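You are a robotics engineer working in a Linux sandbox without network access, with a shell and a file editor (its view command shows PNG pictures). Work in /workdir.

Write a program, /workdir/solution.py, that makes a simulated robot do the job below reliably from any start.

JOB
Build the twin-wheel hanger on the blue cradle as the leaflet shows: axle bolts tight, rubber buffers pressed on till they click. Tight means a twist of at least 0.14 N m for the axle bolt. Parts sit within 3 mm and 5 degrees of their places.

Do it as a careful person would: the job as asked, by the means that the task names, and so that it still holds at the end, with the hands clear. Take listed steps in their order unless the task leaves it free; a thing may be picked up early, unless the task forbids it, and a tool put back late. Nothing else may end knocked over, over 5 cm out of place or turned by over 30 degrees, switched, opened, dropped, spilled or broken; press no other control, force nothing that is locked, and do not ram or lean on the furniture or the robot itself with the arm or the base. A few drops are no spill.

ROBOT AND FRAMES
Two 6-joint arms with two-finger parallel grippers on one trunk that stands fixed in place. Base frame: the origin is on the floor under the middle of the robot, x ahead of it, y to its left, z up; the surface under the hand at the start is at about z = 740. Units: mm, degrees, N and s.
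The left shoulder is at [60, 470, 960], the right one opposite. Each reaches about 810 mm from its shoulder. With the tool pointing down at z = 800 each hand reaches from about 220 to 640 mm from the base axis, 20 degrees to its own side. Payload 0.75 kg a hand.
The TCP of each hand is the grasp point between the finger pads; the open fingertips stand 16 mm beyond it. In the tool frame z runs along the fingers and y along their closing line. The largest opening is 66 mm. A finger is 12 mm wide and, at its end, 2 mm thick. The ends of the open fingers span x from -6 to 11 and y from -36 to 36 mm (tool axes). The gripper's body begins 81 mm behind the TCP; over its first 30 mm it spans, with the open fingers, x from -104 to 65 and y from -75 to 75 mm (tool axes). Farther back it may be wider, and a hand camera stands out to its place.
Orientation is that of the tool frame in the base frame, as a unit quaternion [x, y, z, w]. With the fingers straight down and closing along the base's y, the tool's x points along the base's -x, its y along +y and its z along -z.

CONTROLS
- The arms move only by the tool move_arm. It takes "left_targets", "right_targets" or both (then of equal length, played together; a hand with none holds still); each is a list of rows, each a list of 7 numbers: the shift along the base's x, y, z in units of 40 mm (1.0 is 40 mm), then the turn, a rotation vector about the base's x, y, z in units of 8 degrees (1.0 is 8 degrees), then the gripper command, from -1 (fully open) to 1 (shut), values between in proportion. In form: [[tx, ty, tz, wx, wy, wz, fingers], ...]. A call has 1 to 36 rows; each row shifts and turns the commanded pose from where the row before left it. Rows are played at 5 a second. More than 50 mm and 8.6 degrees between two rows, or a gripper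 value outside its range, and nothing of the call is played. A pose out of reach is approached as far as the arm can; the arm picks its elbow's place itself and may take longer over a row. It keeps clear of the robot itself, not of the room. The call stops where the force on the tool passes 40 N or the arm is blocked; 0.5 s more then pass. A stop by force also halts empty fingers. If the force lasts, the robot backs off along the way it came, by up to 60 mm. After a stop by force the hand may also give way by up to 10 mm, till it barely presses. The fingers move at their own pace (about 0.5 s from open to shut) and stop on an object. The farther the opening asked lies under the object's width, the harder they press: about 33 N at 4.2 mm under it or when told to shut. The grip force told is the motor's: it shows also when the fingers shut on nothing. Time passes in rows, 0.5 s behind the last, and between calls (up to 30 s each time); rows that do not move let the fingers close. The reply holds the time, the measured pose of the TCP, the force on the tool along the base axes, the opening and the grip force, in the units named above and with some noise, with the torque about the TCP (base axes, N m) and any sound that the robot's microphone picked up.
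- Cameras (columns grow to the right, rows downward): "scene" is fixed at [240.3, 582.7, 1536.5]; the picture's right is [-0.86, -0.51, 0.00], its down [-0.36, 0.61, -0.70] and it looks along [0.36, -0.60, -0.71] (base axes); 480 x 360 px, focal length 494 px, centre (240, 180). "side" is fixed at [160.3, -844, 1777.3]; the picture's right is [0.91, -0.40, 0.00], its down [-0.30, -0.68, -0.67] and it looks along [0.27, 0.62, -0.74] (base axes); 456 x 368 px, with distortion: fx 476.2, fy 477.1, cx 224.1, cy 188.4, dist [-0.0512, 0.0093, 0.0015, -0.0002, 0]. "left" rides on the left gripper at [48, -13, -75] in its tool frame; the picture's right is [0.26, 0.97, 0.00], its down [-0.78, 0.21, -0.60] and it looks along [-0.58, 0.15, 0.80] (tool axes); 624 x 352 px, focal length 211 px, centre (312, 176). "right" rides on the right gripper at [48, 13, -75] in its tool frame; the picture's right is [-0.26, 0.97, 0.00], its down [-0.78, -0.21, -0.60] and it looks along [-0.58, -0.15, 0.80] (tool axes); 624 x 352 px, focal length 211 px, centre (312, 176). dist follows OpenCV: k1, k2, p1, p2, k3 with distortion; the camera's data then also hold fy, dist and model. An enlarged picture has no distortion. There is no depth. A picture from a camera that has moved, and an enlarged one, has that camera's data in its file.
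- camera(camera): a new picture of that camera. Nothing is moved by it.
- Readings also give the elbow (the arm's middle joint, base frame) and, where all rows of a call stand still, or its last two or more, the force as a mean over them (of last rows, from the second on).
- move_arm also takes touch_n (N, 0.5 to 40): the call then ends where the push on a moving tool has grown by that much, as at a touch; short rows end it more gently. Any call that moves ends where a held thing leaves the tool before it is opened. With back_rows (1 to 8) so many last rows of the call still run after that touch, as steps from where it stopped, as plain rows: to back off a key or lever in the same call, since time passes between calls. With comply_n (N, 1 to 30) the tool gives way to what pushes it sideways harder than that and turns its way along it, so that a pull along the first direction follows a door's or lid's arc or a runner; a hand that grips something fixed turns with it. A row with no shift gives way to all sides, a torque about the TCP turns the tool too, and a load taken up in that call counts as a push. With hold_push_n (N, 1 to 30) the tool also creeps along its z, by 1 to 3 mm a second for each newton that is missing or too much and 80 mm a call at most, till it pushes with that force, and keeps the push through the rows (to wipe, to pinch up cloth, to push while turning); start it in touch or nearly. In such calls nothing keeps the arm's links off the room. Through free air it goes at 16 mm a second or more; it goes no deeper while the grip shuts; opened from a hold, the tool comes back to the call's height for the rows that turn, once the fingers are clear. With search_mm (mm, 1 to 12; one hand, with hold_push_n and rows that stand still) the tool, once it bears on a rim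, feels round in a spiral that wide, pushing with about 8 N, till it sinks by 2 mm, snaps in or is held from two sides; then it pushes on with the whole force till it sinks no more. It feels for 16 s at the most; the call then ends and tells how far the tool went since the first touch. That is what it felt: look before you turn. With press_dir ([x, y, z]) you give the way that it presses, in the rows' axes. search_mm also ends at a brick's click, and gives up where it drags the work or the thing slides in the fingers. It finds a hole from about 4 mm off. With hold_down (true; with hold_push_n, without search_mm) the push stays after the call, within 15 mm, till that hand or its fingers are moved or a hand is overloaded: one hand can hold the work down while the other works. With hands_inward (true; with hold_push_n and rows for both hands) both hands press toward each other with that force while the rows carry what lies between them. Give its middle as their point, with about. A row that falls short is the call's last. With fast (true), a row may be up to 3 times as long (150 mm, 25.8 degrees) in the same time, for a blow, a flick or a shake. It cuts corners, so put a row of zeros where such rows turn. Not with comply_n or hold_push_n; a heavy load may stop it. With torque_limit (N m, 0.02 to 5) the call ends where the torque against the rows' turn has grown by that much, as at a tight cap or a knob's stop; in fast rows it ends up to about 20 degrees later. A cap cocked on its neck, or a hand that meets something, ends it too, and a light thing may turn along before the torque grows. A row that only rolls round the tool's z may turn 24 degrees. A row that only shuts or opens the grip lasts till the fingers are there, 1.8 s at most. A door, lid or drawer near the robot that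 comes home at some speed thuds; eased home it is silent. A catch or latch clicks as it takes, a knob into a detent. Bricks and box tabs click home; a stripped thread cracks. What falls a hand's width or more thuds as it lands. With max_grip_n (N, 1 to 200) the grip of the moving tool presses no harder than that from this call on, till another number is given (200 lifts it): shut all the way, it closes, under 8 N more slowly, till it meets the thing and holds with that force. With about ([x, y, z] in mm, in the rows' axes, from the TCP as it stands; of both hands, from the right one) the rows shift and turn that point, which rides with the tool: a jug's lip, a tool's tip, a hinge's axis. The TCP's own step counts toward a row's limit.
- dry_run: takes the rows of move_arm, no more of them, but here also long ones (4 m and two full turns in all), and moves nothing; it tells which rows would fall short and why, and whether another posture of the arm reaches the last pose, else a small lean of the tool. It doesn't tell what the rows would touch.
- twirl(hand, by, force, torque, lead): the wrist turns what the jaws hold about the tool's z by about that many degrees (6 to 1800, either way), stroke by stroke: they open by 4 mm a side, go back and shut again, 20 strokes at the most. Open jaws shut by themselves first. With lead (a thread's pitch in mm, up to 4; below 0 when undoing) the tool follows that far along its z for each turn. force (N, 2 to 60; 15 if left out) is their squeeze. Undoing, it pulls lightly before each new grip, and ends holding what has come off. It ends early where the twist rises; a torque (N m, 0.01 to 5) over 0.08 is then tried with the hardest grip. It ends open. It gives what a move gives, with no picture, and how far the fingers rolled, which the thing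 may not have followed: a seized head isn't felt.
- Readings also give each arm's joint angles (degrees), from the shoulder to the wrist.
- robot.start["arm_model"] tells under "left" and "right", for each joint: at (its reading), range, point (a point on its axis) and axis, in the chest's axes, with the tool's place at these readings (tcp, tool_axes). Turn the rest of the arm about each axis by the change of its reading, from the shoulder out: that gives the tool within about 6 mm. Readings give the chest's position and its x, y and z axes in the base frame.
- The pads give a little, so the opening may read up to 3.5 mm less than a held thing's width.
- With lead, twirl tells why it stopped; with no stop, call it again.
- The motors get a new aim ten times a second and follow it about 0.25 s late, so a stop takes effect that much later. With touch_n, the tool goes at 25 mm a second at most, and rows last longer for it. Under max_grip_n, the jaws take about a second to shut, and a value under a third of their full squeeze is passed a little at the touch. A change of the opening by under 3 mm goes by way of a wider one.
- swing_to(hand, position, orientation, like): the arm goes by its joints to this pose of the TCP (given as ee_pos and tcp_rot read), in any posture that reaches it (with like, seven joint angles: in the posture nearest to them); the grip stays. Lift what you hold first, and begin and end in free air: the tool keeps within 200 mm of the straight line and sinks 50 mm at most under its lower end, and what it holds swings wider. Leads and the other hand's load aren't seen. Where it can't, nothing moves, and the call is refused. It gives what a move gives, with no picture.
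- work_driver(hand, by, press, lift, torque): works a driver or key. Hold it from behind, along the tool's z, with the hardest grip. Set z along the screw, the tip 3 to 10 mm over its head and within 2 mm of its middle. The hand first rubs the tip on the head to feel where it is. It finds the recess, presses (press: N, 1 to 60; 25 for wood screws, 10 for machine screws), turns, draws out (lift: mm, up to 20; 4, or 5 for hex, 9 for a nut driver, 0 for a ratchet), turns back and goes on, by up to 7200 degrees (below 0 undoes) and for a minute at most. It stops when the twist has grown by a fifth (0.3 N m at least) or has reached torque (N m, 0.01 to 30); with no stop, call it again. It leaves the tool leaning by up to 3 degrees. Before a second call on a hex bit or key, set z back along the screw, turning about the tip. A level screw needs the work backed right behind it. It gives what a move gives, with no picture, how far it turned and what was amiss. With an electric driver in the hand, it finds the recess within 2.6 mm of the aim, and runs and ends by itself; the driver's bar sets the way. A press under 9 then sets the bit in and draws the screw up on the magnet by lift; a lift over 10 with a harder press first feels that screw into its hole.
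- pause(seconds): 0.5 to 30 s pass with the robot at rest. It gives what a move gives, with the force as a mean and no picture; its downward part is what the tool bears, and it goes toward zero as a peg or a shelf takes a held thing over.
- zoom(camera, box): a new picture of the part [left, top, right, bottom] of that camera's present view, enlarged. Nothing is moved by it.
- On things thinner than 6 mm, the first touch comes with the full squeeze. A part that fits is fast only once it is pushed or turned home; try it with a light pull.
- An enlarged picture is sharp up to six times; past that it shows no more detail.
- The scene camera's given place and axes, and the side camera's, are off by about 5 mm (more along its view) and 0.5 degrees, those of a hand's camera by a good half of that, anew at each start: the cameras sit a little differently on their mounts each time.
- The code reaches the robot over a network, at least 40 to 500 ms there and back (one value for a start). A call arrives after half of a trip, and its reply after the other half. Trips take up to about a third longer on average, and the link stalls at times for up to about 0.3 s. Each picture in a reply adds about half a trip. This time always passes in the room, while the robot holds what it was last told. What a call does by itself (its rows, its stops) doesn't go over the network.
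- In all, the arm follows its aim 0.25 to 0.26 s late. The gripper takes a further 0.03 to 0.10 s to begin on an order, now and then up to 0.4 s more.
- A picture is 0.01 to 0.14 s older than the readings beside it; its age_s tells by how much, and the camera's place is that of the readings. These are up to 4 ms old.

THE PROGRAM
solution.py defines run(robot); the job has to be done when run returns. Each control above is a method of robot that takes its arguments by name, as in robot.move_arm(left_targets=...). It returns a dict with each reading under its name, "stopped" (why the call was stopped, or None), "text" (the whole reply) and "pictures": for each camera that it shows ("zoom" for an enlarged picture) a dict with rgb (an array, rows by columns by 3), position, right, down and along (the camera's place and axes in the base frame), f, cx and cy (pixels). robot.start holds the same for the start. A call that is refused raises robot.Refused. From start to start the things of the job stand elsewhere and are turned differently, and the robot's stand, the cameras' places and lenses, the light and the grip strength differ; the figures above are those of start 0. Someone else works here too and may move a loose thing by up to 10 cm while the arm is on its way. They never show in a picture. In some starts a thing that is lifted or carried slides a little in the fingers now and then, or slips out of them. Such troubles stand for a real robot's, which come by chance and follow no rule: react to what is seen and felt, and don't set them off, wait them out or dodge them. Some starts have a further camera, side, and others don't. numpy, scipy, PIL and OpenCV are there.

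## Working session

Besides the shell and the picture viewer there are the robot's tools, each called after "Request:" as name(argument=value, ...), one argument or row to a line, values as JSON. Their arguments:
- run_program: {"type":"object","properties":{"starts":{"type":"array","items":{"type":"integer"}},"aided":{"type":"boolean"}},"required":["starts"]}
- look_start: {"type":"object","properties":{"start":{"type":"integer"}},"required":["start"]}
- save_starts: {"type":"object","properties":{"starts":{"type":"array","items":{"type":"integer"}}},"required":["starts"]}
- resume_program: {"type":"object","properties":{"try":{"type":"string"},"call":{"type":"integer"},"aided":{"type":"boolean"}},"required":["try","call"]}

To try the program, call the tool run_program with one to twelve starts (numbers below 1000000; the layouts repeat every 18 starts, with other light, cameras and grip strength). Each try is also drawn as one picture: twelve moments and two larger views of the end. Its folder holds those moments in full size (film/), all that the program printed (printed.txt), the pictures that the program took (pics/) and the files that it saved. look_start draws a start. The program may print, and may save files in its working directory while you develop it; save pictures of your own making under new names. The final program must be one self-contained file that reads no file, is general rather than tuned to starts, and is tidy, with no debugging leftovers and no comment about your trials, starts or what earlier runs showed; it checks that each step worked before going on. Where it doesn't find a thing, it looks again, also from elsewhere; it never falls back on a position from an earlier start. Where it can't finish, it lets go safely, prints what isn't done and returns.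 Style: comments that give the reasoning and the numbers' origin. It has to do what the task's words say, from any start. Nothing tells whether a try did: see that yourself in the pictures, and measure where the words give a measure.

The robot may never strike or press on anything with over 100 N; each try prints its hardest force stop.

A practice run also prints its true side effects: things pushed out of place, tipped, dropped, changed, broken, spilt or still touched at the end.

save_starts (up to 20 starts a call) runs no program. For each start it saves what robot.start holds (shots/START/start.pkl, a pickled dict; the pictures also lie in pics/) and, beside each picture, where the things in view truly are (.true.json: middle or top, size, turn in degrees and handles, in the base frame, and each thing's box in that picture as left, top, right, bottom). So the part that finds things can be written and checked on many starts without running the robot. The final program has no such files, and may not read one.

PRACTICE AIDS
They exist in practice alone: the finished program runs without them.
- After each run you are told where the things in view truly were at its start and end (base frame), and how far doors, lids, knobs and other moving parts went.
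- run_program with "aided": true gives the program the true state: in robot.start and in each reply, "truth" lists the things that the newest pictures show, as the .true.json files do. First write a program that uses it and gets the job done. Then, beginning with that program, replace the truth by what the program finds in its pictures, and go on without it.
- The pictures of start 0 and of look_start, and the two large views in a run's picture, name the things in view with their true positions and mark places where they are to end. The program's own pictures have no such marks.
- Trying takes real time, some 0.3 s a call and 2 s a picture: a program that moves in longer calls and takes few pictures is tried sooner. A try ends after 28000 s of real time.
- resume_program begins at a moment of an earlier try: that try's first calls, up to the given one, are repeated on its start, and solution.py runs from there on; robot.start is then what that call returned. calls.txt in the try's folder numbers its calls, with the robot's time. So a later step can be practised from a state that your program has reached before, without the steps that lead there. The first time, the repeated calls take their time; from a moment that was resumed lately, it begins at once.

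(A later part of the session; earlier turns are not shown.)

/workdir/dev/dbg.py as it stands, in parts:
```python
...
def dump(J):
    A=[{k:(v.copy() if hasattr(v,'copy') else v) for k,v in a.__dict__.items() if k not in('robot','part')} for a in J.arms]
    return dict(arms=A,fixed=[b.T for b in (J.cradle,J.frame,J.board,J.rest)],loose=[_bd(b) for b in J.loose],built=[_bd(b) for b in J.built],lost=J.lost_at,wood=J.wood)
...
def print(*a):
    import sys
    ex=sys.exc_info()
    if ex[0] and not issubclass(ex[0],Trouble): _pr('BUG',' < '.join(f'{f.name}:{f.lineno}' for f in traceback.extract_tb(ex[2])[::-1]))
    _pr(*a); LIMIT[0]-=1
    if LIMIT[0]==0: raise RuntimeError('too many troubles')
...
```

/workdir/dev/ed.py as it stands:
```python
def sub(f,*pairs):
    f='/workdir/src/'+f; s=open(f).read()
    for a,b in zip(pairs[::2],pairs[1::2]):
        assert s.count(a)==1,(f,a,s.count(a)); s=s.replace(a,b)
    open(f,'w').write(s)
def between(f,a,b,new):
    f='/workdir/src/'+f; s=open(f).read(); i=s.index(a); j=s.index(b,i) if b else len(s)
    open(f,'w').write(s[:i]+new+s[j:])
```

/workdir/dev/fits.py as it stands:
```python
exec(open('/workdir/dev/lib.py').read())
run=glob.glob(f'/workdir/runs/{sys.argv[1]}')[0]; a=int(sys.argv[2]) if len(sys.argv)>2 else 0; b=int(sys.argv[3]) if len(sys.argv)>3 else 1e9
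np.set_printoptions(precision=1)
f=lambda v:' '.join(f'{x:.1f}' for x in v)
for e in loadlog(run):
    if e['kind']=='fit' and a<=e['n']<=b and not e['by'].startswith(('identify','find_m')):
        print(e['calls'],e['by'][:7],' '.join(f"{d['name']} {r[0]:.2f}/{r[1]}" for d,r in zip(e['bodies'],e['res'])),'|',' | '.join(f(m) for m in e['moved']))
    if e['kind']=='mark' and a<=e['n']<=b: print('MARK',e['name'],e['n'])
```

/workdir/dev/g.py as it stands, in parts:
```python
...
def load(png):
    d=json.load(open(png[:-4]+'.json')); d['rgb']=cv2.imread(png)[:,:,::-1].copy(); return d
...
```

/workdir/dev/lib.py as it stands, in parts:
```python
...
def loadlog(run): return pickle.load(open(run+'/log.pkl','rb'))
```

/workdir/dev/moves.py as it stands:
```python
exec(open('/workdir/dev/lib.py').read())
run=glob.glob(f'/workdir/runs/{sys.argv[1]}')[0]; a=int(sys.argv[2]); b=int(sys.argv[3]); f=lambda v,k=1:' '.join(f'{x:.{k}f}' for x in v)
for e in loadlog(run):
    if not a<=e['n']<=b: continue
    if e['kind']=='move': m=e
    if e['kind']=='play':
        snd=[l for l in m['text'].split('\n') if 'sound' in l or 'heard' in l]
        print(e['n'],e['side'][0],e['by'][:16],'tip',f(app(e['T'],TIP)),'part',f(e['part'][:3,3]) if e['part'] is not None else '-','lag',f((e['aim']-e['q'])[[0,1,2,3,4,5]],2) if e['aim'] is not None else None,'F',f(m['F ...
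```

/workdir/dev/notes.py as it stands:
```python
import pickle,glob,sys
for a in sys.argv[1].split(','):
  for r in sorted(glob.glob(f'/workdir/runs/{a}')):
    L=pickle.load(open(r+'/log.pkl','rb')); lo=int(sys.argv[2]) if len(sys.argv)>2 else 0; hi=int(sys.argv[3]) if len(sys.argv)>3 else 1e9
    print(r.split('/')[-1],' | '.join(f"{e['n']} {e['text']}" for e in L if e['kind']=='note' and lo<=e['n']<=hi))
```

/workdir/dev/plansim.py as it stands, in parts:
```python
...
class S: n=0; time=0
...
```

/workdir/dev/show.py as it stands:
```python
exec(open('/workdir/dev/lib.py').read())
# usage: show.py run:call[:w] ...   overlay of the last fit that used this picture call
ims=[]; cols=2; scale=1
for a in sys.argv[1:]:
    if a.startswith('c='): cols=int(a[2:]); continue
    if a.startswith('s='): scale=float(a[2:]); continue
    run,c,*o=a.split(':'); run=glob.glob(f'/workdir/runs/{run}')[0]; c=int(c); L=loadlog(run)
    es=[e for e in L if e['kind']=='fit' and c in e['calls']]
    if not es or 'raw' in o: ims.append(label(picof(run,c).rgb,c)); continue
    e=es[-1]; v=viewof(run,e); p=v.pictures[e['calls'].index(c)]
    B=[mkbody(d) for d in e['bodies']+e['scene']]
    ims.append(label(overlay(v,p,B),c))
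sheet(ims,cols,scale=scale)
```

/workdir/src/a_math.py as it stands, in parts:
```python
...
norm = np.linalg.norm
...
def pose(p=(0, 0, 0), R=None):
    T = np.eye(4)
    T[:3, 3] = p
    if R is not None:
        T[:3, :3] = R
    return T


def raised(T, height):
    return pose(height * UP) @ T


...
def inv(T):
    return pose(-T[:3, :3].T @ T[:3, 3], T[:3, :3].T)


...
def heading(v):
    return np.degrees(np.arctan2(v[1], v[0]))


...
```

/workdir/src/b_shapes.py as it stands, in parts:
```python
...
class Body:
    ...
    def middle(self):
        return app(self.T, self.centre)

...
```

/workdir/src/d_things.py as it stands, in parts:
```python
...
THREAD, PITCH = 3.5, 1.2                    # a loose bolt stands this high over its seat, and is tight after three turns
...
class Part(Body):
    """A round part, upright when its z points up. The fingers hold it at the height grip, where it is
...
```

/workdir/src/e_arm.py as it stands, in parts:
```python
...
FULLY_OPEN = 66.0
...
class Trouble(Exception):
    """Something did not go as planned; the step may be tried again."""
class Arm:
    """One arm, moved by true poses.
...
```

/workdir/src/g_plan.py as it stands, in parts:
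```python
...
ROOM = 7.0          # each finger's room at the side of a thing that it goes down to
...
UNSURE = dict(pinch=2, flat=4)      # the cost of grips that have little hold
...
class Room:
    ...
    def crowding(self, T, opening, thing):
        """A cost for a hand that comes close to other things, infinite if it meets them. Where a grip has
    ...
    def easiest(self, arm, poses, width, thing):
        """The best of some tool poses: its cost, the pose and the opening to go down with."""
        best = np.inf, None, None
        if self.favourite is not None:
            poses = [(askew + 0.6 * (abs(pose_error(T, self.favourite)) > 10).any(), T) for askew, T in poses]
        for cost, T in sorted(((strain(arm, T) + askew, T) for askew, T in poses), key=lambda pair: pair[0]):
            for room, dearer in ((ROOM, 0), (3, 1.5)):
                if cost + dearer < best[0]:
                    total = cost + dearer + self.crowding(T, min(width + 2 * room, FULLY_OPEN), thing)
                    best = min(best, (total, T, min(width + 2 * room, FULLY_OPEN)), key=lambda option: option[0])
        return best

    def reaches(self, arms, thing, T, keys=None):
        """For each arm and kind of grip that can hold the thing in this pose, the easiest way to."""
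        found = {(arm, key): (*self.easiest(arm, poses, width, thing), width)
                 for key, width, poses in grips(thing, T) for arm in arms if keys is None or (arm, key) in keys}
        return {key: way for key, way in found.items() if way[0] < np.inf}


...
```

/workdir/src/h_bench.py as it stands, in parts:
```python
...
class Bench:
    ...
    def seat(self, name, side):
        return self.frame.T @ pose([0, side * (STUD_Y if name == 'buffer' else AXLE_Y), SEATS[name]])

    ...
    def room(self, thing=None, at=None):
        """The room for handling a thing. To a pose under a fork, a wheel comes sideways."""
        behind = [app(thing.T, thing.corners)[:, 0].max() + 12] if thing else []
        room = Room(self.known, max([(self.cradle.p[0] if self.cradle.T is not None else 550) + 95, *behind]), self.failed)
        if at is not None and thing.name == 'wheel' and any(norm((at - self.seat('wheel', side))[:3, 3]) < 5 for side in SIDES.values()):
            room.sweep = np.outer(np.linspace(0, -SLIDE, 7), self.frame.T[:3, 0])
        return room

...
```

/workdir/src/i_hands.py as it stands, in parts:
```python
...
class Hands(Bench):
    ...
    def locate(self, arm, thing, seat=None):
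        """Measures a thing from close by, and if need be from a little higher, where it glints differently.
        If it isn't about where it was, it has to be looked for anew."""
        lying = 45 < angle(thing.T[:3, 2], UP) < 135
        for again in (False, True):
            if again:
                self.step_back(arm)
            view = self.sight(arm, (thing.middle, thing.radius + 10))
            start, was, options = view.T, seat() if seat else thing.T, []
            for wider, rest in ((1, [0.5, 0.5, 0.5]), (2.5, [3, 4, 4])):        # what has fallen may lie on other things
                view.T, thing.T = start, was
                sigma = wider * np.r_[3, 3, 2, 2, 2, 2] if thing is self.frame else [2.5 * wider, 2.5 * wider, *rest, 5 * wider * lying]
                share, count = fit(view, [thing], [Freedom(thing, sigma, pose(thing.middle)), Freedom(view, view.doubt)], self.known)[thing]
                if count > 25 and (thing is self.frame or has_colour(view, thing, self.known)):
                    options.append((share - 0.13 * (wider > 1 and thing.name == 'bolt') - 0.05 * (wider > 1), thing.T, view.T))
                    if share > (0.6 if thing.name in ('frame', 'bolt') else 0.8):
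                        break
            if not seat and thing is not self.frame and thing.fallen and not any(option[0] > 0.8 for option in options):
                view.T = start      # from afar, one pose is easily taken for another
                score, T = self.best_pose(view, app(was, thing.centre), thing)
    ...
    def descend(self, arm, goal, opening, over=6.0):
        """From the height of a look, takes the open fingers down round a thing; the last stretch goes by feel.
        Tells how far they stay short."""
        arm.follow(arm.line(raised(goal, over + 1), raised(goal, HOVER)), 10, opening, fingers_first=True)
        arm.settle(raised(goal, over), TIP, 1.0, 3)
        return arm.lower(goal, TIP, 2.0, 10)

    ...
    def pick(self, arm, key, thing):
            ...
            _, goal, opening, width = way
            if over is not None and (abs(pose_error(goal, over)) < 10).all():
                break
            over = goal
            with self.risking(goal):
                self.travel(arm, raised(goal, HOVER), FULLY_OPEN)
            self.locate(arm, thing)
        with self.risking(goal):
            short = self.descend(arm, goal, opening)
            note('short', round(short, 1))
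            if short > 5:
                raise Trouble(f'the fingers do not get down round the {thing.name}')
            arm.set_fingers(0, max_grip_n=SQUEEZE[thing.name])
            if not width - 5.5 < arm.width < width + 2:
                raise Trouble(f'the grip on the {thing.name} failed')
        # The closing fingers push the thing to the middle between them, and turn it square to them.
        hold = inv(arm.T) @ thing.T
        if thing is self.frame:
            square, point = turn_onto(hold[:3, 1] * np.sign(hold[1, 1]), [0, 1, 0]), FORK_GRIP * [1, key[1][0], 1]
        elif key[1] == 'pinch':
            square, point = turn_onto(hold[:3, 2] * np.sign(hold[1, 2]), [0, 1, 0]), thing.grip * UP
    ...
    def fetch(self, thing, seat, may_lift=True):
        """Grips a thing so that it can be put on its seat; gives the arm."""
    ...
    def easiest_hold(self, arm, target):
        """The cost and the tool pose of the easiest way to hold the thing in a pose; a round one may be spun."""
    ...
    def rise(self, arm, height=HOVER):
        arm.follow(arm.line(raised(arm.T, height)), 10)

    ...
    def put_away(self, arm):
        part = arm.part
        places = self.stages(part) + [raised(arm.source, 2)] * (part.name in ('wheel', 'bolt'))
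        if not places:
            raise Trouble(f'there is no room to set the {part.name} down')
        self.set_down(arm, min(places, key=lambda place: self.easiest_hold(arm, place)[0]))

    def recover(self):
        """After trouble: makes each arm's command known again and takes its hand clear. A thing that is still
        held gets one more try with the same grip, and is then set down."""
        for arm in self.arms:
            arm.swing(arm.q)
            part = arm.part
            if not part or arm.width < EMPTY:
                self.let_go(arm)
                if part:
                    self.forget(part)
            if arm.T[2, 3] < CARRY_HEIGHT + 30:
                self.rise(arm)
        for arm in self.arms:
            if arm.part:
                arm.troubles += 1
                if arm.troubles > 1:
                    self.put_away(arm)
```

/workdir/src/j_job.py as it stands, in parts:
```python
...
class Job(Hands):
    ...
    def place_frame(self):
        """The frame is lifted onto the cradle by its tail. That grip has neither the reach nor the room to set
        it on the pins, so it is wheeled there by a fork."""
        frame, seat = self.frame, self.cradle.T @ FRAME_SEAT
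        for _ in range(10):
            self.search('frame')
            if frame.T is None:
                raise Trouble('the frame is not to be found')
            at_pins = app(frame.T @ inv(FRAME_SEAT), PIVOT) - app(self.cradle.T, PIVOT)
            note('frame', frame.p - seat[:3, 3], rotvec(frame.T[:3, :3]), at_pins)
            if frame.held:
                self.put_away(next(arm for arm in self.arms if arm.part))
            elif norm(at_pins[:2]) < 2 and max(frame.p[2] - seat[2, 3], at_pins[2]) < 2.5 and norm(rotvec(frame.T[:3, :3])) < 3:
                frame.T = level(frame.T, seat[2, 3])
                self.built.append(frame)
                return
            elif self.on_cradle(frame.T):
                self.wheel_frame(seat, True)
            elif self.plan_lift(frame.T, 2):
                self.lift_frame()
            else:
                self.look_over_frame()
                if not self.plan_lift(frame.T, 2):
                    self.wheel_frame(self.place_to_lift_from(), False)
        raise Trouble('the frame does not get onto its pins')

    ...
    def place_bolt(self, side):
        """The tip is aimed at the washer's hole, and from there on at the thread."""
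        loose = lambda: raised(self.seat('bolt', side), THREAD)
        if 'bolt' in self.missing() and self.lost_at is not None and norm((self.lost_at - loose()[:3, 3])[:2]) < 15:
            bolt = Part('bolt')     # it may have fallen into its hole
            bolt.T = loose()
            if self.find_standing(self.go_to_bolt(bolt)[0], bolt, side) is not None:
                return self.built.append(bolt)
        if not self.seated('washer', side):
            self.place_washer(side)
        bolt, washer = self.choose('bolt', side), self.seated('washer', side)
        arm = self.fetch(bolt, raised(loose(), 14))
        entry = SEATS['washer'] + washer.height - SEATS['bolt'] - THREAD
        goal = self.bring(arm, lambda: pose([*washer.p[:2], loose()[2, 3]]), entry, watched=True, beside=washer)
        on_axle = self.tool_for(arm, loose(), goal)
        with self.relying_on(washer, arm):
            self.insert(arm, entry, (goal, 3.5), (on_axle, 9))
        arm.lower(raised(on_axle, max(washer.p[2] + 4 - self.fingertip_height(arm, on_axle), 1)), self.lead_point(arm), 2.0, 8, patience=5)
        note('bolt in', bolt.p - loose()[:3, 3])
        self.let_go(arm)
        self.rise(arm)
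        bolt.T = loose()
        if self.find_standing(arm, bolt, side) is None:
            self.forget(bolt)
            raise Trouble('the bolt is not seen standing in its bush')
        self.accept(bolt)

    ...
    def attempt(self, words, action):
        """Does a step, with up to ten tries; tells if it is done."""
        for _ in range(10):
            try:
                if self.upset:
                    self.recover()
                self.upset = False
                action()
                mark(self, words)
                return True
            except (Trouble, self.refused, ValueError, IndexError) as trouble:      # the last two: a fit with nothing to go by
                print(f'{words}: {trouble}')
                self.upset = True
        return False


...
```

```bash
cd /workdir && python3 dev/show.py '035*242:553' '035*242:554' '035*246:461' '035*246:462' '035*248:830' '035*248:831' c=2; python3 dev/fits.py '035*242' 552 556;python3 dev/fits.py '035*246' 457 470; python3 dev/fits.py '035*248' 827 845;  python3 dev/moves.py '035*246' 459 471
```

```text
[553, 554] sight cradle 0.82/40 frame 0.89/284 | 0.2 -0.5 -0.3 -0.1 0.0 0.0 | -0.0 -0.0 0.0 -0.0 -0.0 -0.1
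[553, 554] locate bolt 0.68/210 | -0.2 -0.7 0.0 -0.0 0.1 -0.3 | -0.0 0.0 -0.0 0.0 -0.0 0.0
[456, 457] sight cradle 0.99/149 frame 0.91/219 | 0.9 -0.1 0.7 0.1 0.1 -0.1 | -0.0 -0.0 0.0 0.0 -0.0 0.1
[456, 457] locate washer 1.00/134 | 0.4 0.6 0.3 0.0 -0.0 0.0 | 0.0 -0.1 -0.2 0.0 0.0 0.0
MARK lay on the right washer 457
[461, 462] sight cradle 1.00/114 frame 0.83/180 | -0.5 -1.3 0.3 0.0 -0.1 -0.0 | 0.1 -0.2 0.0 -0.0 -0.0 0.0
[461, 462] locate bolt 0.53/110 | -0.4 0.8 -0.1 0.2 -0.0 -6.6 | 0.0 0.0 0.0 -0.0 -0.0 -0.0
[461, 462] locate bolt 0.75/105 | 3.2 -0.2 -3.0 2.0 7.3 -0.9 | -0.0 0.0 0.0 -0.0 -0.0 -0.0
[826, 827] sight cradle 0.99/171 frame 0.90/433 | -0.0 -0.3 0.9 0.2 0.0 0.1 | -0.3 0.1 -0.0 -0.0 0.0 -0.7
[826, 827] find_st bolt 0.69/143 | -0.4 0.1 -0.2 -0.1 0.1 15.1 | 0.1 -0.0 0.0 -0.0 -0.0 -0.0
[826, 827] find_st bolt 0.68/143 | -0.3 0.1 -0.3 0.0 -0.0 -4.8 | 0.1 -0.0 0.0 -0.0 -0.0 0.0
[826, 827] find_st bolt 0.69/143 | -0.4 0.0 -0.2 0.1 0.1 -24.8 | 0.1 -0.0 0.0 -0.0 -0.0 0.0
[826, 827] find_st bolt 0.65/143 | -0.6 0.0 -2.7 -0.3 0.4 15.0 | 0.1 -0.0 0.1 0.0 -0.0 -0.0
[826, 827] find_st bolt 0.67/143 | -0.6 0.0 -2.7 -0.2 0.4 -4.9 | 0.1 -0.0 0.1 0.0 -0.0 0.0
[826, 827] find_st bolt 0.59/143 | -1.4 0.5 -1.1 0.6 0.2 -23.8 | 0.2 -0.1 0.0 -0.0 -0.0 -0.0
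MARK tighten the left bolt 827
[831, 832] sight cradle 0.00/0 frame 0.00/0 | 0.0 0.0 0.0 0.0 0.0 0.0 | 0.0 0.0 0.0 0.0 0.0 0.0
[831, 832] locate bolt 0.58/133 | -1.6 0.9 0.1 -0.0 0.0 -5.0 | 0.5 -0.3 -0.5 -0.0 -0.2 0.1
[831, 832] locate bolt 0.59/135 | -2.5 1.3 0.5 0.2 0.3 -5.7 | 0.1 -0.1 -0.1 -0.0 -0.0 0.0
[834, 835] sight cradle 0.00/0 frame 0.00/0 | 0.0 0.0 0.0 0.0 0.0 0.0 | 0.0 0.0 0.0 0.0 0.0 0.0
[834, 835] locate bolt 0.60/156 | -0.7 0.1 -0.0 -0.1 0.0 -0.9 | 0.2 -0.0 0.1 0.0 -0.0 0.0
[834, 835] locate bolt 0.59/155 | -1.0 0.1 -0.1 -0.9 0.5 -0.8 | 0.0 -0.0 0.0 0.0 -0.0 0.0
459 r follow<travel tip 317.4 -469.4 985.1 part - lag -0.50 -0.93 -0.12 0.19 -0.14 0.16 F 2 -0 1 Mz 0.06 w 32.2 
460 l follow<travel tip 580.6 4.9 788.6 part - lag 0.01 -0.64 -1.06 0.15 -0.36 -0.20 F -3 3 0 Mz 0.02 w 66.0 
463 l follow<descend tip 587.4 6.7 759.0 part - lag 0.32 -0.51 -1.29 -0.25 -0.08 0.26 F -3 3 1 Mz -0.01 w 18.4 
464 l nudge<settle tip 587.8 6.5 757.9 part - lag 0.19 -0.55 -0.97 0.02 -0.19 0.16 F -4 3 2 Mz -0.02 w 18.4 
465 l nudge<settle tip 588.0 6.1 757.8 part - lag 0.16 -0.49 -0.94 -0.14 0.15 0.28 F -3 3 3 Mz 0.0 w 18.4 
466 l nudge<settle tip 588.0 6.1 757.6 part - lag 0.10 -0.52 -0.65 0.02 0.06 -0.13 F -4 3 3 Mz -0.02 w 18.4 
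467 l nudge<lower tip 588.3 6.2 757.5 part - lag 0.15 -0.41 -0.55 -0.66 0.05 0.36 F -3 2 4 Mz 0.0 w 18.2 
468 l nudge<lower tip 588.3 5.4 757.4 part - lag 0.06 -0.25 -0.57 -0.30 0.38 0.20 F -0 -1 4 Mz 0.02 w 18.4 
469 l nudge<lower tip 587.7 5.2 756.7 part - lag 0.14 -0.26 -0.20 -0.31 0.15 0.63 F -1 0 4 Mz -0.01 w 18.2 
470 l nudge<lower tip 587.7 5.1 756.8 part - lag 0.09 -0.10 -0.10 -0.03 0.23 -0.31 F -0 1 6 Mz 0.0 w 18.2 
471 l nudge<lower tip 587.8 5.1 756.7 part - lag 0.08 0.15 -0.35 -0.14 0.71 -0.17 F 2 -0 6 Mz -0.05 w 18.4 Traceback (most recent call last):
  File "/workdir/dev/show.py", line 9, in <module>
    if not es or 'raw' in o: ims.append(label(picof(run,c).rgb,c)); continue
                                              ~~~~~^^^^^^^
  File "<string>", line 27, in picof
  File "<string>", line 33, in picfile
KeyError: 830
```

```bash
cd /workdir && python3 dev/show.py '035*242:553' '035*242:554' '035*246:461' '035*246:462' '035*248:834' '035*248:835' c=2
```

```text
(no output)
```

View /workdir/dev/m.png

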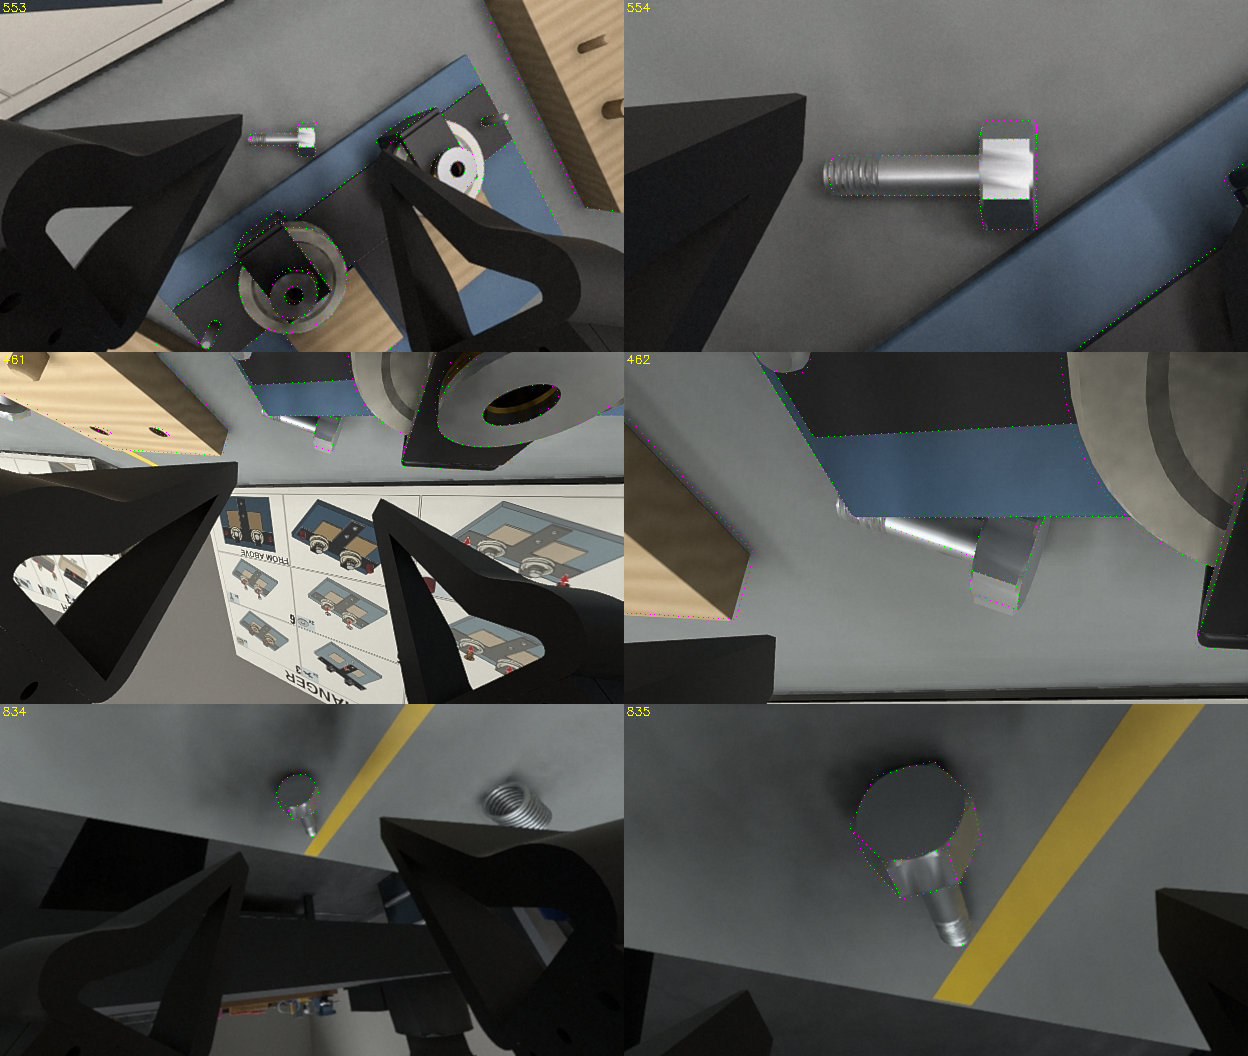

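```bash
cd /workdir && cat dev/plansim.py | head -40; cat > dev/off.py <<'E'
# offline: a Job restored from a mark of a run
exec(open('/workdir/dev/lib.py').read())
note=lambda *a:None; mark=lambda *a:None
def job_at(run,name):
    run=glob.glob(f'/workdir/runs/{run}')[0]; L=loadlog(run)
    m=[e for e in L if e['kind']=='mark' and e['name']==name][-1]; S=m['state']
    init=Arm.__init__; Arm.__init__=lambda s,r,side: s.__dict__.update(robot=r,part=None)
    class R: Refused=KeyError
    J=Job(R); Arm.__init__=init
    for a,d in zip(J.arms,S['arms']): a.__dict__.update(d)
    for b,T in zip((J.cradle,J.frame,J.board,J.rest),S['fixed']): b.T=T
    def mk(d):
        if d['name']=='frame': return J.frame
        p=Part(d['name']); p.T=d['T']; return p
    J.loose=[mk(d) for d in S['loose']]; J.built=[mk(d) for d in S['built']]
    return J,L,run
E
cat > dev/t31.py <<'E'
exec(open('/workdir/dev/off.py').read())
J,L,run=job_at('035*248','tighten the left bolt')
e=[e for e in L if e['kind']=='play' and e['n']==847][0] if 0 else [e for e in L if e['kind']=='play' and e['n']>=844 and e['part'] is not None][0]
arm=J.arms[1]; bolt=[p for p in J.loose if p.name=='bolt'][0]; arm.part=bolt; bolt.held=True; arm.in_hand=inv(e['T'])@e['part']; arm.width=e['w']
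print(arm.in_hand)
loose=raised(J.seat('bolt',-1),THREAD)
for h in (0,5,10,14): print(h,J.easiest_hold(arm,raised(loose,h))[0])
E
python3 dev/t31.py
```

```text
import sys,pickle
src=open('/workdir/solution.py').read(); exec(src)
np.set_printoptions(precision=1,suppress=True)
class S: n=0; time=0
SPY=S(); note=lambda *a:None
class R: n=0
J=resumed(R(),sys.argv[1],'slide in the left wheel'); J.mistaken=[]; J.search=lambda n:None
import time
rng=np.random.default_rng(int(sys.argv[3])); _print(J.cradle.p)
for spec in sys.argv[2].split(','):
    name,tilt=spec.split(':'); tilt=int(tilt); p=J.choose(name,-1); was=p.T
    while True:
        xy=rng.uniform([350,-280],[580,130]); f=J.floor(np.array([*xy,0])+circle(0*UP,25,3)[0],p)
        if np.ptp(f)<1: break
    yaw=rng.uniform(0,360); p.T=pose([*xy,f[0]])@p.resting(tilt,yaw); side=rng.choice([1,-1]); out=[]; t=time.time()
    seat=raised(J.seat(name,side),dict(bush=3.5,bolt=17.5).get(name,0))
    for i in range(4):
        c=J.plan(p,seat,J.stages(p)); out.append(f'{c[0]:.0f} {c[1] and c[1].side[0]} {c[2]}')
        if c[3] is None: break
        p.T=raised(c[3],-2); out[-1]+=f' ->{angle(p.T[:3,2],UP):.0f}'
    _print(spec,xy,round(f[0]),'yaw',round(yaw),side,' | '.join(out),round(time.time()-t),flush=True); p.T=was
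[[  0.57   0.     0.82 -27.22]
 [  0.    -1.     0.    -0.  ]
 [  0.82   0.    -0.57  30.03]
 [  0.     0.     0.     1.  ]]
0 inf
5 8.191257135457988
10 7.088488520058013
14 6.91704039208009
```

```bash
cd /workdir && python3 - <<'E'
exec(open('/workdir/dev/ed.py').read())
sub('j_job.py',"""        arm = self.fetch(bolt, raised(loose(), 14))
""","""        planned = raised(loose(), 14)       # from here it may fall the rest of the way
        arm = self.fetch(bolt, planned)
""","loose()[2, 3]]), entry, watched=True, beside=washer)","loose()[2, 3]]), entry, planned, watched=True, beside=washer)")
sub('i_hands.py',"""                if arm.troubles > 1:
                    self.put_away(arm)""","""                if arm.troubles > 1:
                    self.failed.append(arm.source @ inv(arm.in_hand))
                    self.put_away(arm)""")
E
ls shots | wc -l; python3 - <<'E'
import glob,json,pickle,numpy as np
for d in sorted(glob.glob('/workdir/shots/*'),key=lambda s:int(s.split('/')[-1])):
    T={}
    for f in glob.glob(d+'/pics/*.true.json'):
        j=json.load(open(f)); j=j if isinstance(j,list) else j.get('things',j)
        for t in j: T[(t['name'],tuple(np.round(t.get('middle',t.get('top')))[:2]))]=t
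    c=[k[1] for k in T if 'cradle' in k[0]]
    print(d.split('/')[-1],[tuple(map(int,x)) for x in c],[(*map(int,k[1]),) for k in T if 'bolt' in k[0]],end=' ; ')
E
```

```text
32AttributeError: 'NoneType' object has no attribute 'rint'

The above exception was the direct cause of the following exception:

Traceback (most recent call last):
  File "<stdin>", line 6, in <module>
TypeError: loop of ufunc does not support argument 0 of type NoneType which has no callable rint method
```

```bash
cd /workdir && f=$(ls shots/*/pics/*scene*.true.json | head -1); python3 -c "
import json;j=json.load(open('$f'));print(type(j)); j=j if isinstance(j,list) else j; print(json.dumps(j)[:700])"; grep -c . runs/035_start236/printed.txt; head -c 600 runs/035_start236/printed.txt; ls runs | wc -l
```

```text
<class 'dict'>
{"time_s": 0.0, "things": [{"name": "hanger frame", "centre": [592.0, 225.0, 767.0], "size": [236.0, 163.0, 28.0], "yaw": -76.0, "tilt": 6, "foot_top_z": [739.0, 794.0], "box": [112, 234, 222, 351]}, {"name": "nylon wheel", "centre": [421.0, 29.0, 749.0], "size": [56.0, 56.0, 18.0], "yaw": 155.0, "tilt": 0, "foot_top_z": [740.0, 758.0], "box": [293, 243, 323, 272]}, {"name": "brass bush", "centre": [598.0, -167.0, 773.0], "size": [22.0, 22.0, 27.0], "yaw": -84.0, "tilt": 0, "foot_top_z": [760.0, 787.0], "box": [270, 149, 280, 163]}, {"name": "axle washer", "centre": [548.0, -172.0, 770.0], "size": [22.0, 22.0, 2.0], "yaw": -84.0, "tilt": 0, "foot_top_z": [769.0, 771.0], "box": [291, 161, 301
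2
765 The hanger is built.
765 calls 765 sim 1136 real 1892
138
```

```bash
cd /workdir && cat > dev/t32.py <<'E'
# real bolt places: plan costs with the hanger built and with an empty cradle
exec(open('/workdir/dev/off.py').read())
cases=[]; seen=set()
for run in sorted(glob.glob('/workdir/runs/0[2-3]*'),reverse=True):
    st=run.split('start')[-1]
    if st in seen: continue
    try: L=loadlog(run)
    except Exception: continue
    ms=[e for e in L if e['kind']=='mark' and e['name']=='lay on the right washer']
    if not ms: continue
    seen.add(st); S=ms[0]['state']; B=[d['T'] for d in S['loose'] if d['name']=='bolt']
    for e in L:
        if e['kind']=='mark' and e['n']>ms[0]['n'] and len(B)<2:
            B+=[d['T'] for d in e['state']['loose'] if d['name']=='bolt' and all(norm(d['T'][:3,3]-b[:3,3])>20 for b in B) and d['T'][2,3]<752]
        if e['kind']=='fit' and e['by']=='locate' and e['n']>ms[0]['n'] and len(B)<2:
            B+=[d['T'] for d in e['bodies'] if d['name']=='bolt' and all(norm(d['T'][:3,3]-b[:3,3])>20 for b in B) and d['T'][2,3]<752 and e['res'][0][0]>.55]
    cases+=[(run.split('/')[-1],T) for T in B[:2]]
print(len(seen),len(cases)); pickle.dump(cases,open('/workdir/dev/realbolts.pkl','wb'))
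for run,T in cases:
    try: J,L,_=job_at(run,'lay on the right washer')
    except Exception as ex: continue
    if not hasattr(J.arms[0],'shift'): continue
    J.loose=[p for p in J.loose if p.name!='bolt']; b=Part('bolt'); b.T=T; J.loose.append(b)
    rel=b.middle-J.cradle.p
    here=J.room(b).reaches(J.arms,b,T); k=min(here,key=lambda k:here[k][0]+UNSURE.get(k[1][1],0),default=None)
    if k and here[k][0]<7: continue
    out=f'{run[-3:]} at {b.middle[:2].round()} rel {rel[:2].round()} yaw {heading(T[:3,2]):.0f} built: '+(f'{here[k][0]:.1f} {k[0].side[0]} {k[1]} op {here[k][2]-here[k][3]:.0f}' if k else 'none')
    J.built=[]; J.frame.T=None
    here=J.room(b).reaches(J.arms,b,T); k=min(here,key=lambda k:here[k][0]+UNSURE.get(k[1][1],0),default=None)
    print(out,' | empty: '+(f'{here[k][0]:.1f} {k[0].side[0]} {k[1]} op {here[k][2]-here[k][3]:.0f}' if k else 'none'),flush=True)
E
time python3 dev/t32.py
```

```text
33 66
246 at [582.  -9.] rel [ 103. -111.] yaw 78 built: 14.4 l (-90, 'pinch') op 14  | empty: 12.7 l (-90, 'pinch') op 14
244 at [ 725. -170.] rel [ 183. -239.] yaw -101 built: 8.2 r (-90, 'pinch') op 14  | empty: 8.2 r (-90, 'pinch') op 14
242 at [599. -15.] rel [111.  12.] yaw -120 built: 13.5 l (-90, 'pinch') op 6  | empty: 13.5 l (-90, 'pinch') op 6
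230 at [693.  21.] rel [ 208. -126.] yaw 110 built: none  | empty: none
222 at [707.  16.] rel [177.  25.] yaw 104 built: none  | empty: none
222 at [ 666. -100.] rel [136. -91.] yaw -119 built: 10.0 r (-40, 'top') op 14  | empty: 10.0 r (-40, 'top') op 14
218 at [682.  37.] rel [188. -62.] yaw -109 built: none  | empty: none
208 at [ 723. -170.] rel [ 181. -239.] yaw -106 built: 8.5 r (-90, 'pinch') op 14  | empty: 8.5 r (-90, 'pinch') op 14
190 at [ 720. -173.] rel [ 181. -239.] yaw -105 built: 7.8 r (-90, 'pinch') op 14  | empty: 7.8 r (-90, 'pinch') op 14
152 at [590. -24.] rel [111.  12.] yaw -118 built: 13.0 l (-90, 'pinch') op 14  | empty: 13.0 l (-90, 'pinch') op 14
132 at [ 666. -101.] rel [136. -92.] yaw -122 built: 8.7 r (-40, 'top') op 14  | empty: 8.7 r (-40, 'top') op 14
116 at [598. -14.] rel [110.  13.] yaw -121 built: 12.8 l (-90, 'pinch') op 6  | empty: 12.8 l (-90, 'pinch') op 6
real	1m14.023s
user	1m13.206s
sys	0m0.375s
```

```bash
cd /workdir && python3 - <<'E'
exec(open('/workdir/dev/ed.py').read())
sub('g_plan.py',"""            for room, dearer in ((ROOM, 0), (3, 1.5)):
                if cost + dearer < best[0]:
                    total = cost + dearer + self.crowding(T, min(width + 2 * room, FULLY_OPEN), thing)
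                    best = min(best, (total, T, min(width + 2 * room, FULLY_OPEN)), key=lambda option: option[0])
""","""            for room, aside, dearer in [(ROOM, 0, 0)] + [(5, 0, 0.6), (6, 3, 1), (6, -3, 1), (3, 0, 1.8)] * (width + 12 < FULLY_OPEN and not thing.held):
                if cost + dearer < best[0]:
                    there, opening = T @ pose([0, aside, 0]), min(width + 2 * room, FULLY_OPEN)
                    best = min(best, (cost + dearer + self.crowding(there, opening, thing), there, opening), key=lambda option: option[0])
""")
sub('i_hands.py',"""            short = self.descend(arm, goal, opening)
            note('short', round(short, 1))
            if short > 5:
                raise Trouble(f'the fingers do not get down round the {thing.name}')
""","""            if self.descend(arm, goal, opening) > 5:        # a fingertip may have landed on it
                self.rise(arm)
                note('wider')
                if self.descend(arm, goal, min(opening + 8, FULLY_OPEN)) > 5.5:
                    raise Trouble(f'the fingers do not get down round the {thing.name}')
            note('short', round(arm.T[2, 3] - goal[2, 3], 1))
""","""            for wider, rest in ((1, [0.5, 0.5, 0.5]), (2.5, [3, 4, 4])):        # what has fallen may lie on other things
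                view.T, thing.T = start, was
""","""            for wider in (1, 2.5):
                view.T, thing.T = start, was
                rest = [3, 4, 4] if wider > 1 and (thing.name != 'bolt' or thing.fallen) else [0.5] * 3     # it may lie on other things
""")
sub('j_job.py',"with up to ten tries","with up to 15 tries","""        for _ in range(10):
            try:
                if self.upset""","""        for _ in range(15):
            try:
                if self.upset""")
E
python3 dev/notes.py '035*248' 480 560 | tr '|' '\n'; python3 dev/moves.py '035*248' 528 552; python3 dev/fits.py '035*248' 520 556; python3 dev/notes.py '035*242' 990 1100 | tr '|' '\n'
```

```text
035_start248 482 peck bush -1.5 [ 1.2 -0.9] 0.0 
 492 bush left 0.3 
 496 bush off [ 0.  -0.1 -0.2] 
 496 washer l (-35, 'top') 3.1  
 504 short -0.9 
 521 washer off [-1.2  0.9  0.5] 
 521 washer l (-40, 'top') 7.5  
 531 short 0.2 
 558 identify washer [561.4  97.2 762. ] 0.92 [547.8 101.5 784.7] 0 
 558 !! lay on the right washer: the washer is not where it was expected
528 l nudge<settle tip 493.4 -96.9 772.0 part - lag 0.26 -0.56 -0.90 0.19 -0.21 -0.15 F -1 2 0 Mz 0.0 w 36.0 
529 l nudge<lower tip 493.4 -96.9 771.9 part - lag 0.24 -0.34 -1.01 0.15 -0.31 -0.13 F -1 1 1 Mz 0.0 w 36.0 
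530 l nudge<lower tip 493.2 -96.8 770.0 part - lag 0.31 -0.44 -0.71 -0.31 -0.62 0.13 F -1 1 1 Mz 0.04 w 36.0 
531 l nudge<lower tip 493.0 -96.4 767.3 part - lag 0.25 -0.42 -1.03 -0.19 -0.18 -0.18 F -1 2 2 Mz 0.01 w 36.0 
532 l set_fingers<pick tip 492.8 -97.9 768.2 part - lag 0.25 -0.51 -0.79 0.31 -0.07 -0.18 F 0 0 0 Mz 0.02 w 21.4 
533 l follow<rise tip 493.0 -96.9 789.6 part 489.1 -92.8 788.6 lag 0.22 -2.28 -0.30 0.44 -0.50 -0.25 F 3 -4 -2 Mz 0.03 w 21.4 
534 l follow<travel tip 533.5 98.2 824.1 part 528.2 96.5 823.1 lag 0.32 -0.39 -1.16 0.37 0.17 -0.41 F -2 4 1 Mz -0.03 w 21.4 
537 l follow<bring tip 532.1 97.5 800.4 part 527.8 96.0 799.8 lag 0.34 -0.29 -0.53 0.43 0.01 -0.40 F 0 0 0 Mz 0.03 w 21.4 
540 l nudge<take_aim tip 532.4 98.3 796.7 part 528.0 96.8 796.1 lag 0.31 -0.28 -0.64 0.26 0.20 -0.14 F 1 -0 1 Mz -0.01 w 21.4 
541 l nudge<take_aim tip 532.2 98.7 794.8 part 527.8 97.3 794.2 lag 0.30 -0.03 -1.05 -0.10 0.48 0.29 F 1 -1 1 Mz 0.03 w 21.4 
542 l nudge<settle tip 530.8 98.8 790.5 part 526.4 97.4 789.9 lag 0.30 -0.21 -1.02 0.26 0.37 0.14 F -1 0 -0 Mz 0.04 w 21.4 
543 l nudge<settle tip 531.1 99.3 789.3 part 526.7 97.9 788.7 lag 0.28 -0.42 -0.87 0.56 0.04 -0.03 F -2 1 1 Mz 0.01 w 21.4 
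544 l nudge<settle tip 531.7 99.4 789.2 part 527.3 97.9 788.6 lag 0.27 -0.55 -0.69 0.74 -0.36 -0.18 F -4 3 1 Mz -0.01 w 21.4 
545 l nudge<settle tip 533.4 98.3 789.8 part 529.1 96.9 789.1 lag 0.19 -0.48 -0.85 0.48 0.06 -0.16 F -1 2 1 Mz -0.03 w 21.4 
546 l nudge<settle tip 533.0 99.1 789.7 part 528.7 97.7 789.0 lag 0.18 -0.49 -0.82 0.07 -0.00 -0.26 F -1 2 1 Mz -0.03 w 21.4 
547 l nudge<settle tip 533.5 97.2 789.4 part 529.1 95.8 788.7 lag 0.17 -0.51 -0.80 -0.13 0.24 -0.17 F 1 -1 2 Mz 0.0 w 21.4 
548 l nudge<settle tip 533.5 98.5 789.0 part 529.1 97.1 788.4 lag 0.10 -0.42 -1.06 -0.45 0.74 -0.12 F 1 -2 3 Mz -0.02 w 21.4 
549 l set_fingers<let_ tip 531.0 99.5 787.6 part - lag 0.17 -0.47 -0.98 0.27 0.12 -0.12 F -0 2 1 Mz 0.02 w 31.3 
550 l set_fingers<plac tip 530.9 98.4 788.0 part - lag 0.26 -0.46 -0.96 0.15 0.23 0.21 F -1 -0 1 Mz 0.05 w 20.0 
551 l set_fingers<let_ tip 530.9 98.5 787.9 part - lag 0.28 -0.55 -0.81 0.18 0.03 0.24 F -0 0 0 Mz -0.01 w 31.7 
552 l follow<rise tip 531.2 99.0 820.3 part - lag 0.30 -2.28 -1.01 0.10 0.13 0.33 F 1 -1 -1 Mz -0.04 w 31.7 
[520, 521] sight cradle 1.00/149 frame 0.90/289 | 0.2 0.1 0.4 -0.1 -0.0 -0.1 | -0.1 0.0 -0.0 -0.0 0.0 0.0
[520, 521] locate washer 0.96/143 | -1.2 0.9 0.5 -0.0 -0.0 -0.0 | 0.1 0.0 -0.2 -0.0 0.0 -0.0
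MARK lay on the left washer 521
[523, 524] sight cradle 1.00/6 frame 0.00/0 | 0.0 -0.5 -0.3 -0.2 -0.0 0.0 | 0.0 0.0 0.0 0.0 0.0 0.0
[523, 524] locate washer 1.00/144 | -2.4 3.5 0.5 -0.1 -0.0 -0.0 | 0.5 -0.6 -2.1 -0.0 -0.1 0.0
[535, 536] sight cradle 0.96/199 frame 0.94/214 | 0.9 0.0 0.9 -0.1 0.1 0.0 | 0.1 -0.0 0.0 0.0 -0.0 -0.1
[535, 536] measure washer 0.89/132 | 1.0 0.1 0.3 0.5 0.6 0.3
[538, 539] sight cradle 1.00/122 frame 0.94/225 | 1.1 0.4 0.3 -0.1 0.1 -0.0 | 0.0 -0.0 0.0 0.0 -0.0 0.0
[538, 539] measure washer 0.90/147 | -0.0 -0.0 0.0 0.4 0.2 0.3
[553, 554] sight cradle 1.00/156 frame 0.91/285 | 1.0 0.1 1.2 -0.1 0.1 0.0 | -0.1 0.1 0.0 0.0 -0.0 0.1
[553, 554] locate washer 0.74/134 | -0.3 0.0 -0.7 -0.0 -0.0 0.0 | -0.0 0.1 0.3 -0.0 -0.0 -0.0
[553, 554] locate washer 0.76/133 | -0.2 -0.0 -1.7 -1.3 -1.5 0.0 | 0.0 0.0 0.0 -0.0 0.0 -0.0
035_start242 1000 tight 18 19.0 0.05 [0.11, 0.2, 0.23, 0.29, 0.39] 33.5 
 1004 stands 0.58 [-0.3 -0.2  0.4] 
 1004 buffer r (-30, 'top') 6.8 stage 
 1010 !! press on the left buffer: the buffer is not where it was expected 
 1019 identify buffer [ 455. -252.  756.] 0.9 [ 448.3 -248.   765.5] 59 
 1019 buffer r (-65, 'top') 9.1 stage 
 1022 !! press on the left buffer: the buffer is out of reach 
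 1027 buffer r (-30, 'top') 6.8 stage 
 1034 short -0.4 
 1051 buffer l (-15, 'top') 0.8  
 1061 short -0.9 
 1094 buffer True 6 [-0.8  1.  -2. ]
```

```bash
cd /workdir && python3 dev/notes.py '035*' | tr '|' '\n' | grep -E "^035|washer off|peck|!! lay" | tr '\n' ';' | sed 's/035_/\n/g'; echo; python3 dev/show.py '035*248:539' '035*248:554' '035*248:538' '035*248:553' c=2; cat dev/wsh.py
```

```text
start235 7 identify wheel [650. 189. 756.] 0.24 [649.5 188.4 748. ] 0 ;
start236 6 identify bolt [494. 342. 748.] 0.2 [476.4 337.7 747.6] 80 ; 234 peck bush 0.4 [-0.7 -0.6] 0.0 ; 284 peck bush 0.2 [-0.   0.3] -0.4 ; 336 washer off [1.4 0.1 0.3] ; 375 washer off [-0.2  0.1  0.1] ; 439 peck bolt -0.3 [0.3 1.4] 0.0 ; 579 peck bolt -0.5 [0.3 0.5] 0.0 ;
start240 13 identify wheel [719.  66. 756.] 0.25 [720.2  64.  748. ] 0 ;
start241 6 identify bolt [398. 420. 748.] 0.29 [399.4 425.1 747.5] 80 ;
start242 10 identify wheel [743. 549. 756.] 0.19 [741.9 551.5 747.6] 0 ; 346 peck bush 0.1 [0.5 0.7] 0.0 ; 401 peck bush 4.0 [-0.3 -0.5] 0.0 ; 423 peck bush 3.2 [-1.4 -1. ] 0.0 ; 433 peck bush -0.9 [0.5 0.9] -0.1 ; 491 washer off [ 0.6  0.7 -0.1] ; 524 washer off [ 1.  -0.6  0.3] ; 714 peck bolt -1.5 [-0.1 -0.5] 0.0 ; 903 peck bolt 0.2 [0.3 0.4] 0.0 ;
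start243 7 identify wheel [653. 159. 756.] 0.25 [653.7 159.9 748.2] 0 ; 317 peck bush 0.1 [-0.5 -0. ] 0.0 ; 365 peck bush -0.7 [0.1 0.1] 0.0 ; 418 washer off [-0.1 -0.2  0.3] ; 447 washer off [ 0.2 -0.9  0.2] ; 514 peck bolt -0.0 [ 0.7 -0.5] 0.0 ; 702 peck bolt 0.3 [ 0.  -0.3] 0.0 ;
start244 6 identify wheel [398.  90. 756.] 1.0 [396.4  92.4 749.9] 0 ; 269 peck bush -0.6 [-0.4 -1.1] 0.0 ; 318 peck bush 0.2 [ 0.7 -0. ] 0.0 ; 399 washer off [ 0.3 -0.   0.1] ; 431 !! lay on the right washer: the right arm was stopped in row 2 (right hand): the held thing left the tool; the commanded pose is now the measured one ; 454 washer off [-0.1 -0.3  0.1] ; 521 peck bolt -0.8 [ 0.1 -0.6] 0.0 ; 688 peck bolt -0.8 [-0.2 -1.6] 0.0 ;
start246 7 identify bolt [452. 522. 748.] 0 ; 311 peck bush -1.9 [ 1.1 -0.3] 0.0 ; 361 peck bush -0.4 [ 0.3 -0.1] 0.0 ; 417 washer off [-0.5  0.4  0.5] ; 457 washer off [0.4 0.6 0.3] ; 595 peck bolt 0.2 [-0.3 -0.2] 0.0 ; 758 peck bolt -0.9 [ 0.6 -0.7] 0.0 ;
start247 10 identify bolt [608.  45. 748.] 0.77 [598.5  32.9 747.1] 80 ;
start248 7 identify bolt [452. 570. 748.] 0 ; 398 peck bush -0.4 [0.6 0.1] 0.0 ; 482 peck bush -1.5 [ 1.2 -0.9] 0.0 ; 521 washer off [-1.2  0.9  0.5] ; 558 !! lay on the right washer: the washer is not where it was expected ; 570 !! lay on the right washer: the grip on the washer failed ; 591 !! lay on the right washer: the washer is not to be seen in the hand ; 599 !! lay on the right washer: the washer is not to be seen in the hand ; 655 washer off [-0.3 -0.3  0.4] ; 727 peck bolt 0.2 [0.4 0.6] 0.0 ;
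start249 7 identify wheel [677. 369. 756.] 0.2 [675.4 367.5 747.8] 0 ;
start250 7 identify bolt [680. 192. 748.] 0.38 [672.  175.9 749.4] 80 ;
# fingertips against the bush while a washer is squared
exec(open('/workdir/dev/lib.py').read())
for arg in sys.argv[1:]:
  r,a,b=arg.split(':'); run=glob.glob(f'/workdir/runs/034*{r}')[0] if len(r)==3 else glob.glob(f'/workdir/runs/{r}')[0]; a=int(a); b=int(b); f=lambda v,k=1:' '.join(f'{x:5.{k}f}' for x in v); print(arg)
  for e in loadlog(run):
    if e['kind']=='fit':
        B=[d['T'] for d in e['bodies']+e['scene'] if d['name']=='bush']
    if not a<=e['n']<=b: continue
    if e['kind']=='move': m=e
    if e['kind']=='note': print('   ',e['text'])
    if e['kind']=='play':
        X=app(e['T'],hand_points(e['w'])[0]); T=min(B,key=lambda T:norm(T[:3,3]-X[0])); top=app(T,27*UP)
        Y=hand_points(e['w'])[0]; low=[X[Y[:,1]*s>0][:,2].min()-top[2] for s in(1,-1)]
        d=(app(e['T'],TIP)-top); y=unit(e['T'][:3,1]*[1,1,0]); x=np.cross(y,UP)
        print(e['n'],e['by'][:20].ljust(20),'tips z',f(low),'across',f([d@y]),'along',f([d@x]),'part',f(e['part'][:3,3]-top) if e['part'] is not None else '-','w',e['w'],'lean',round(angle(e['T'][:3,2],-UP)),'az',round(heading(y)))
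```

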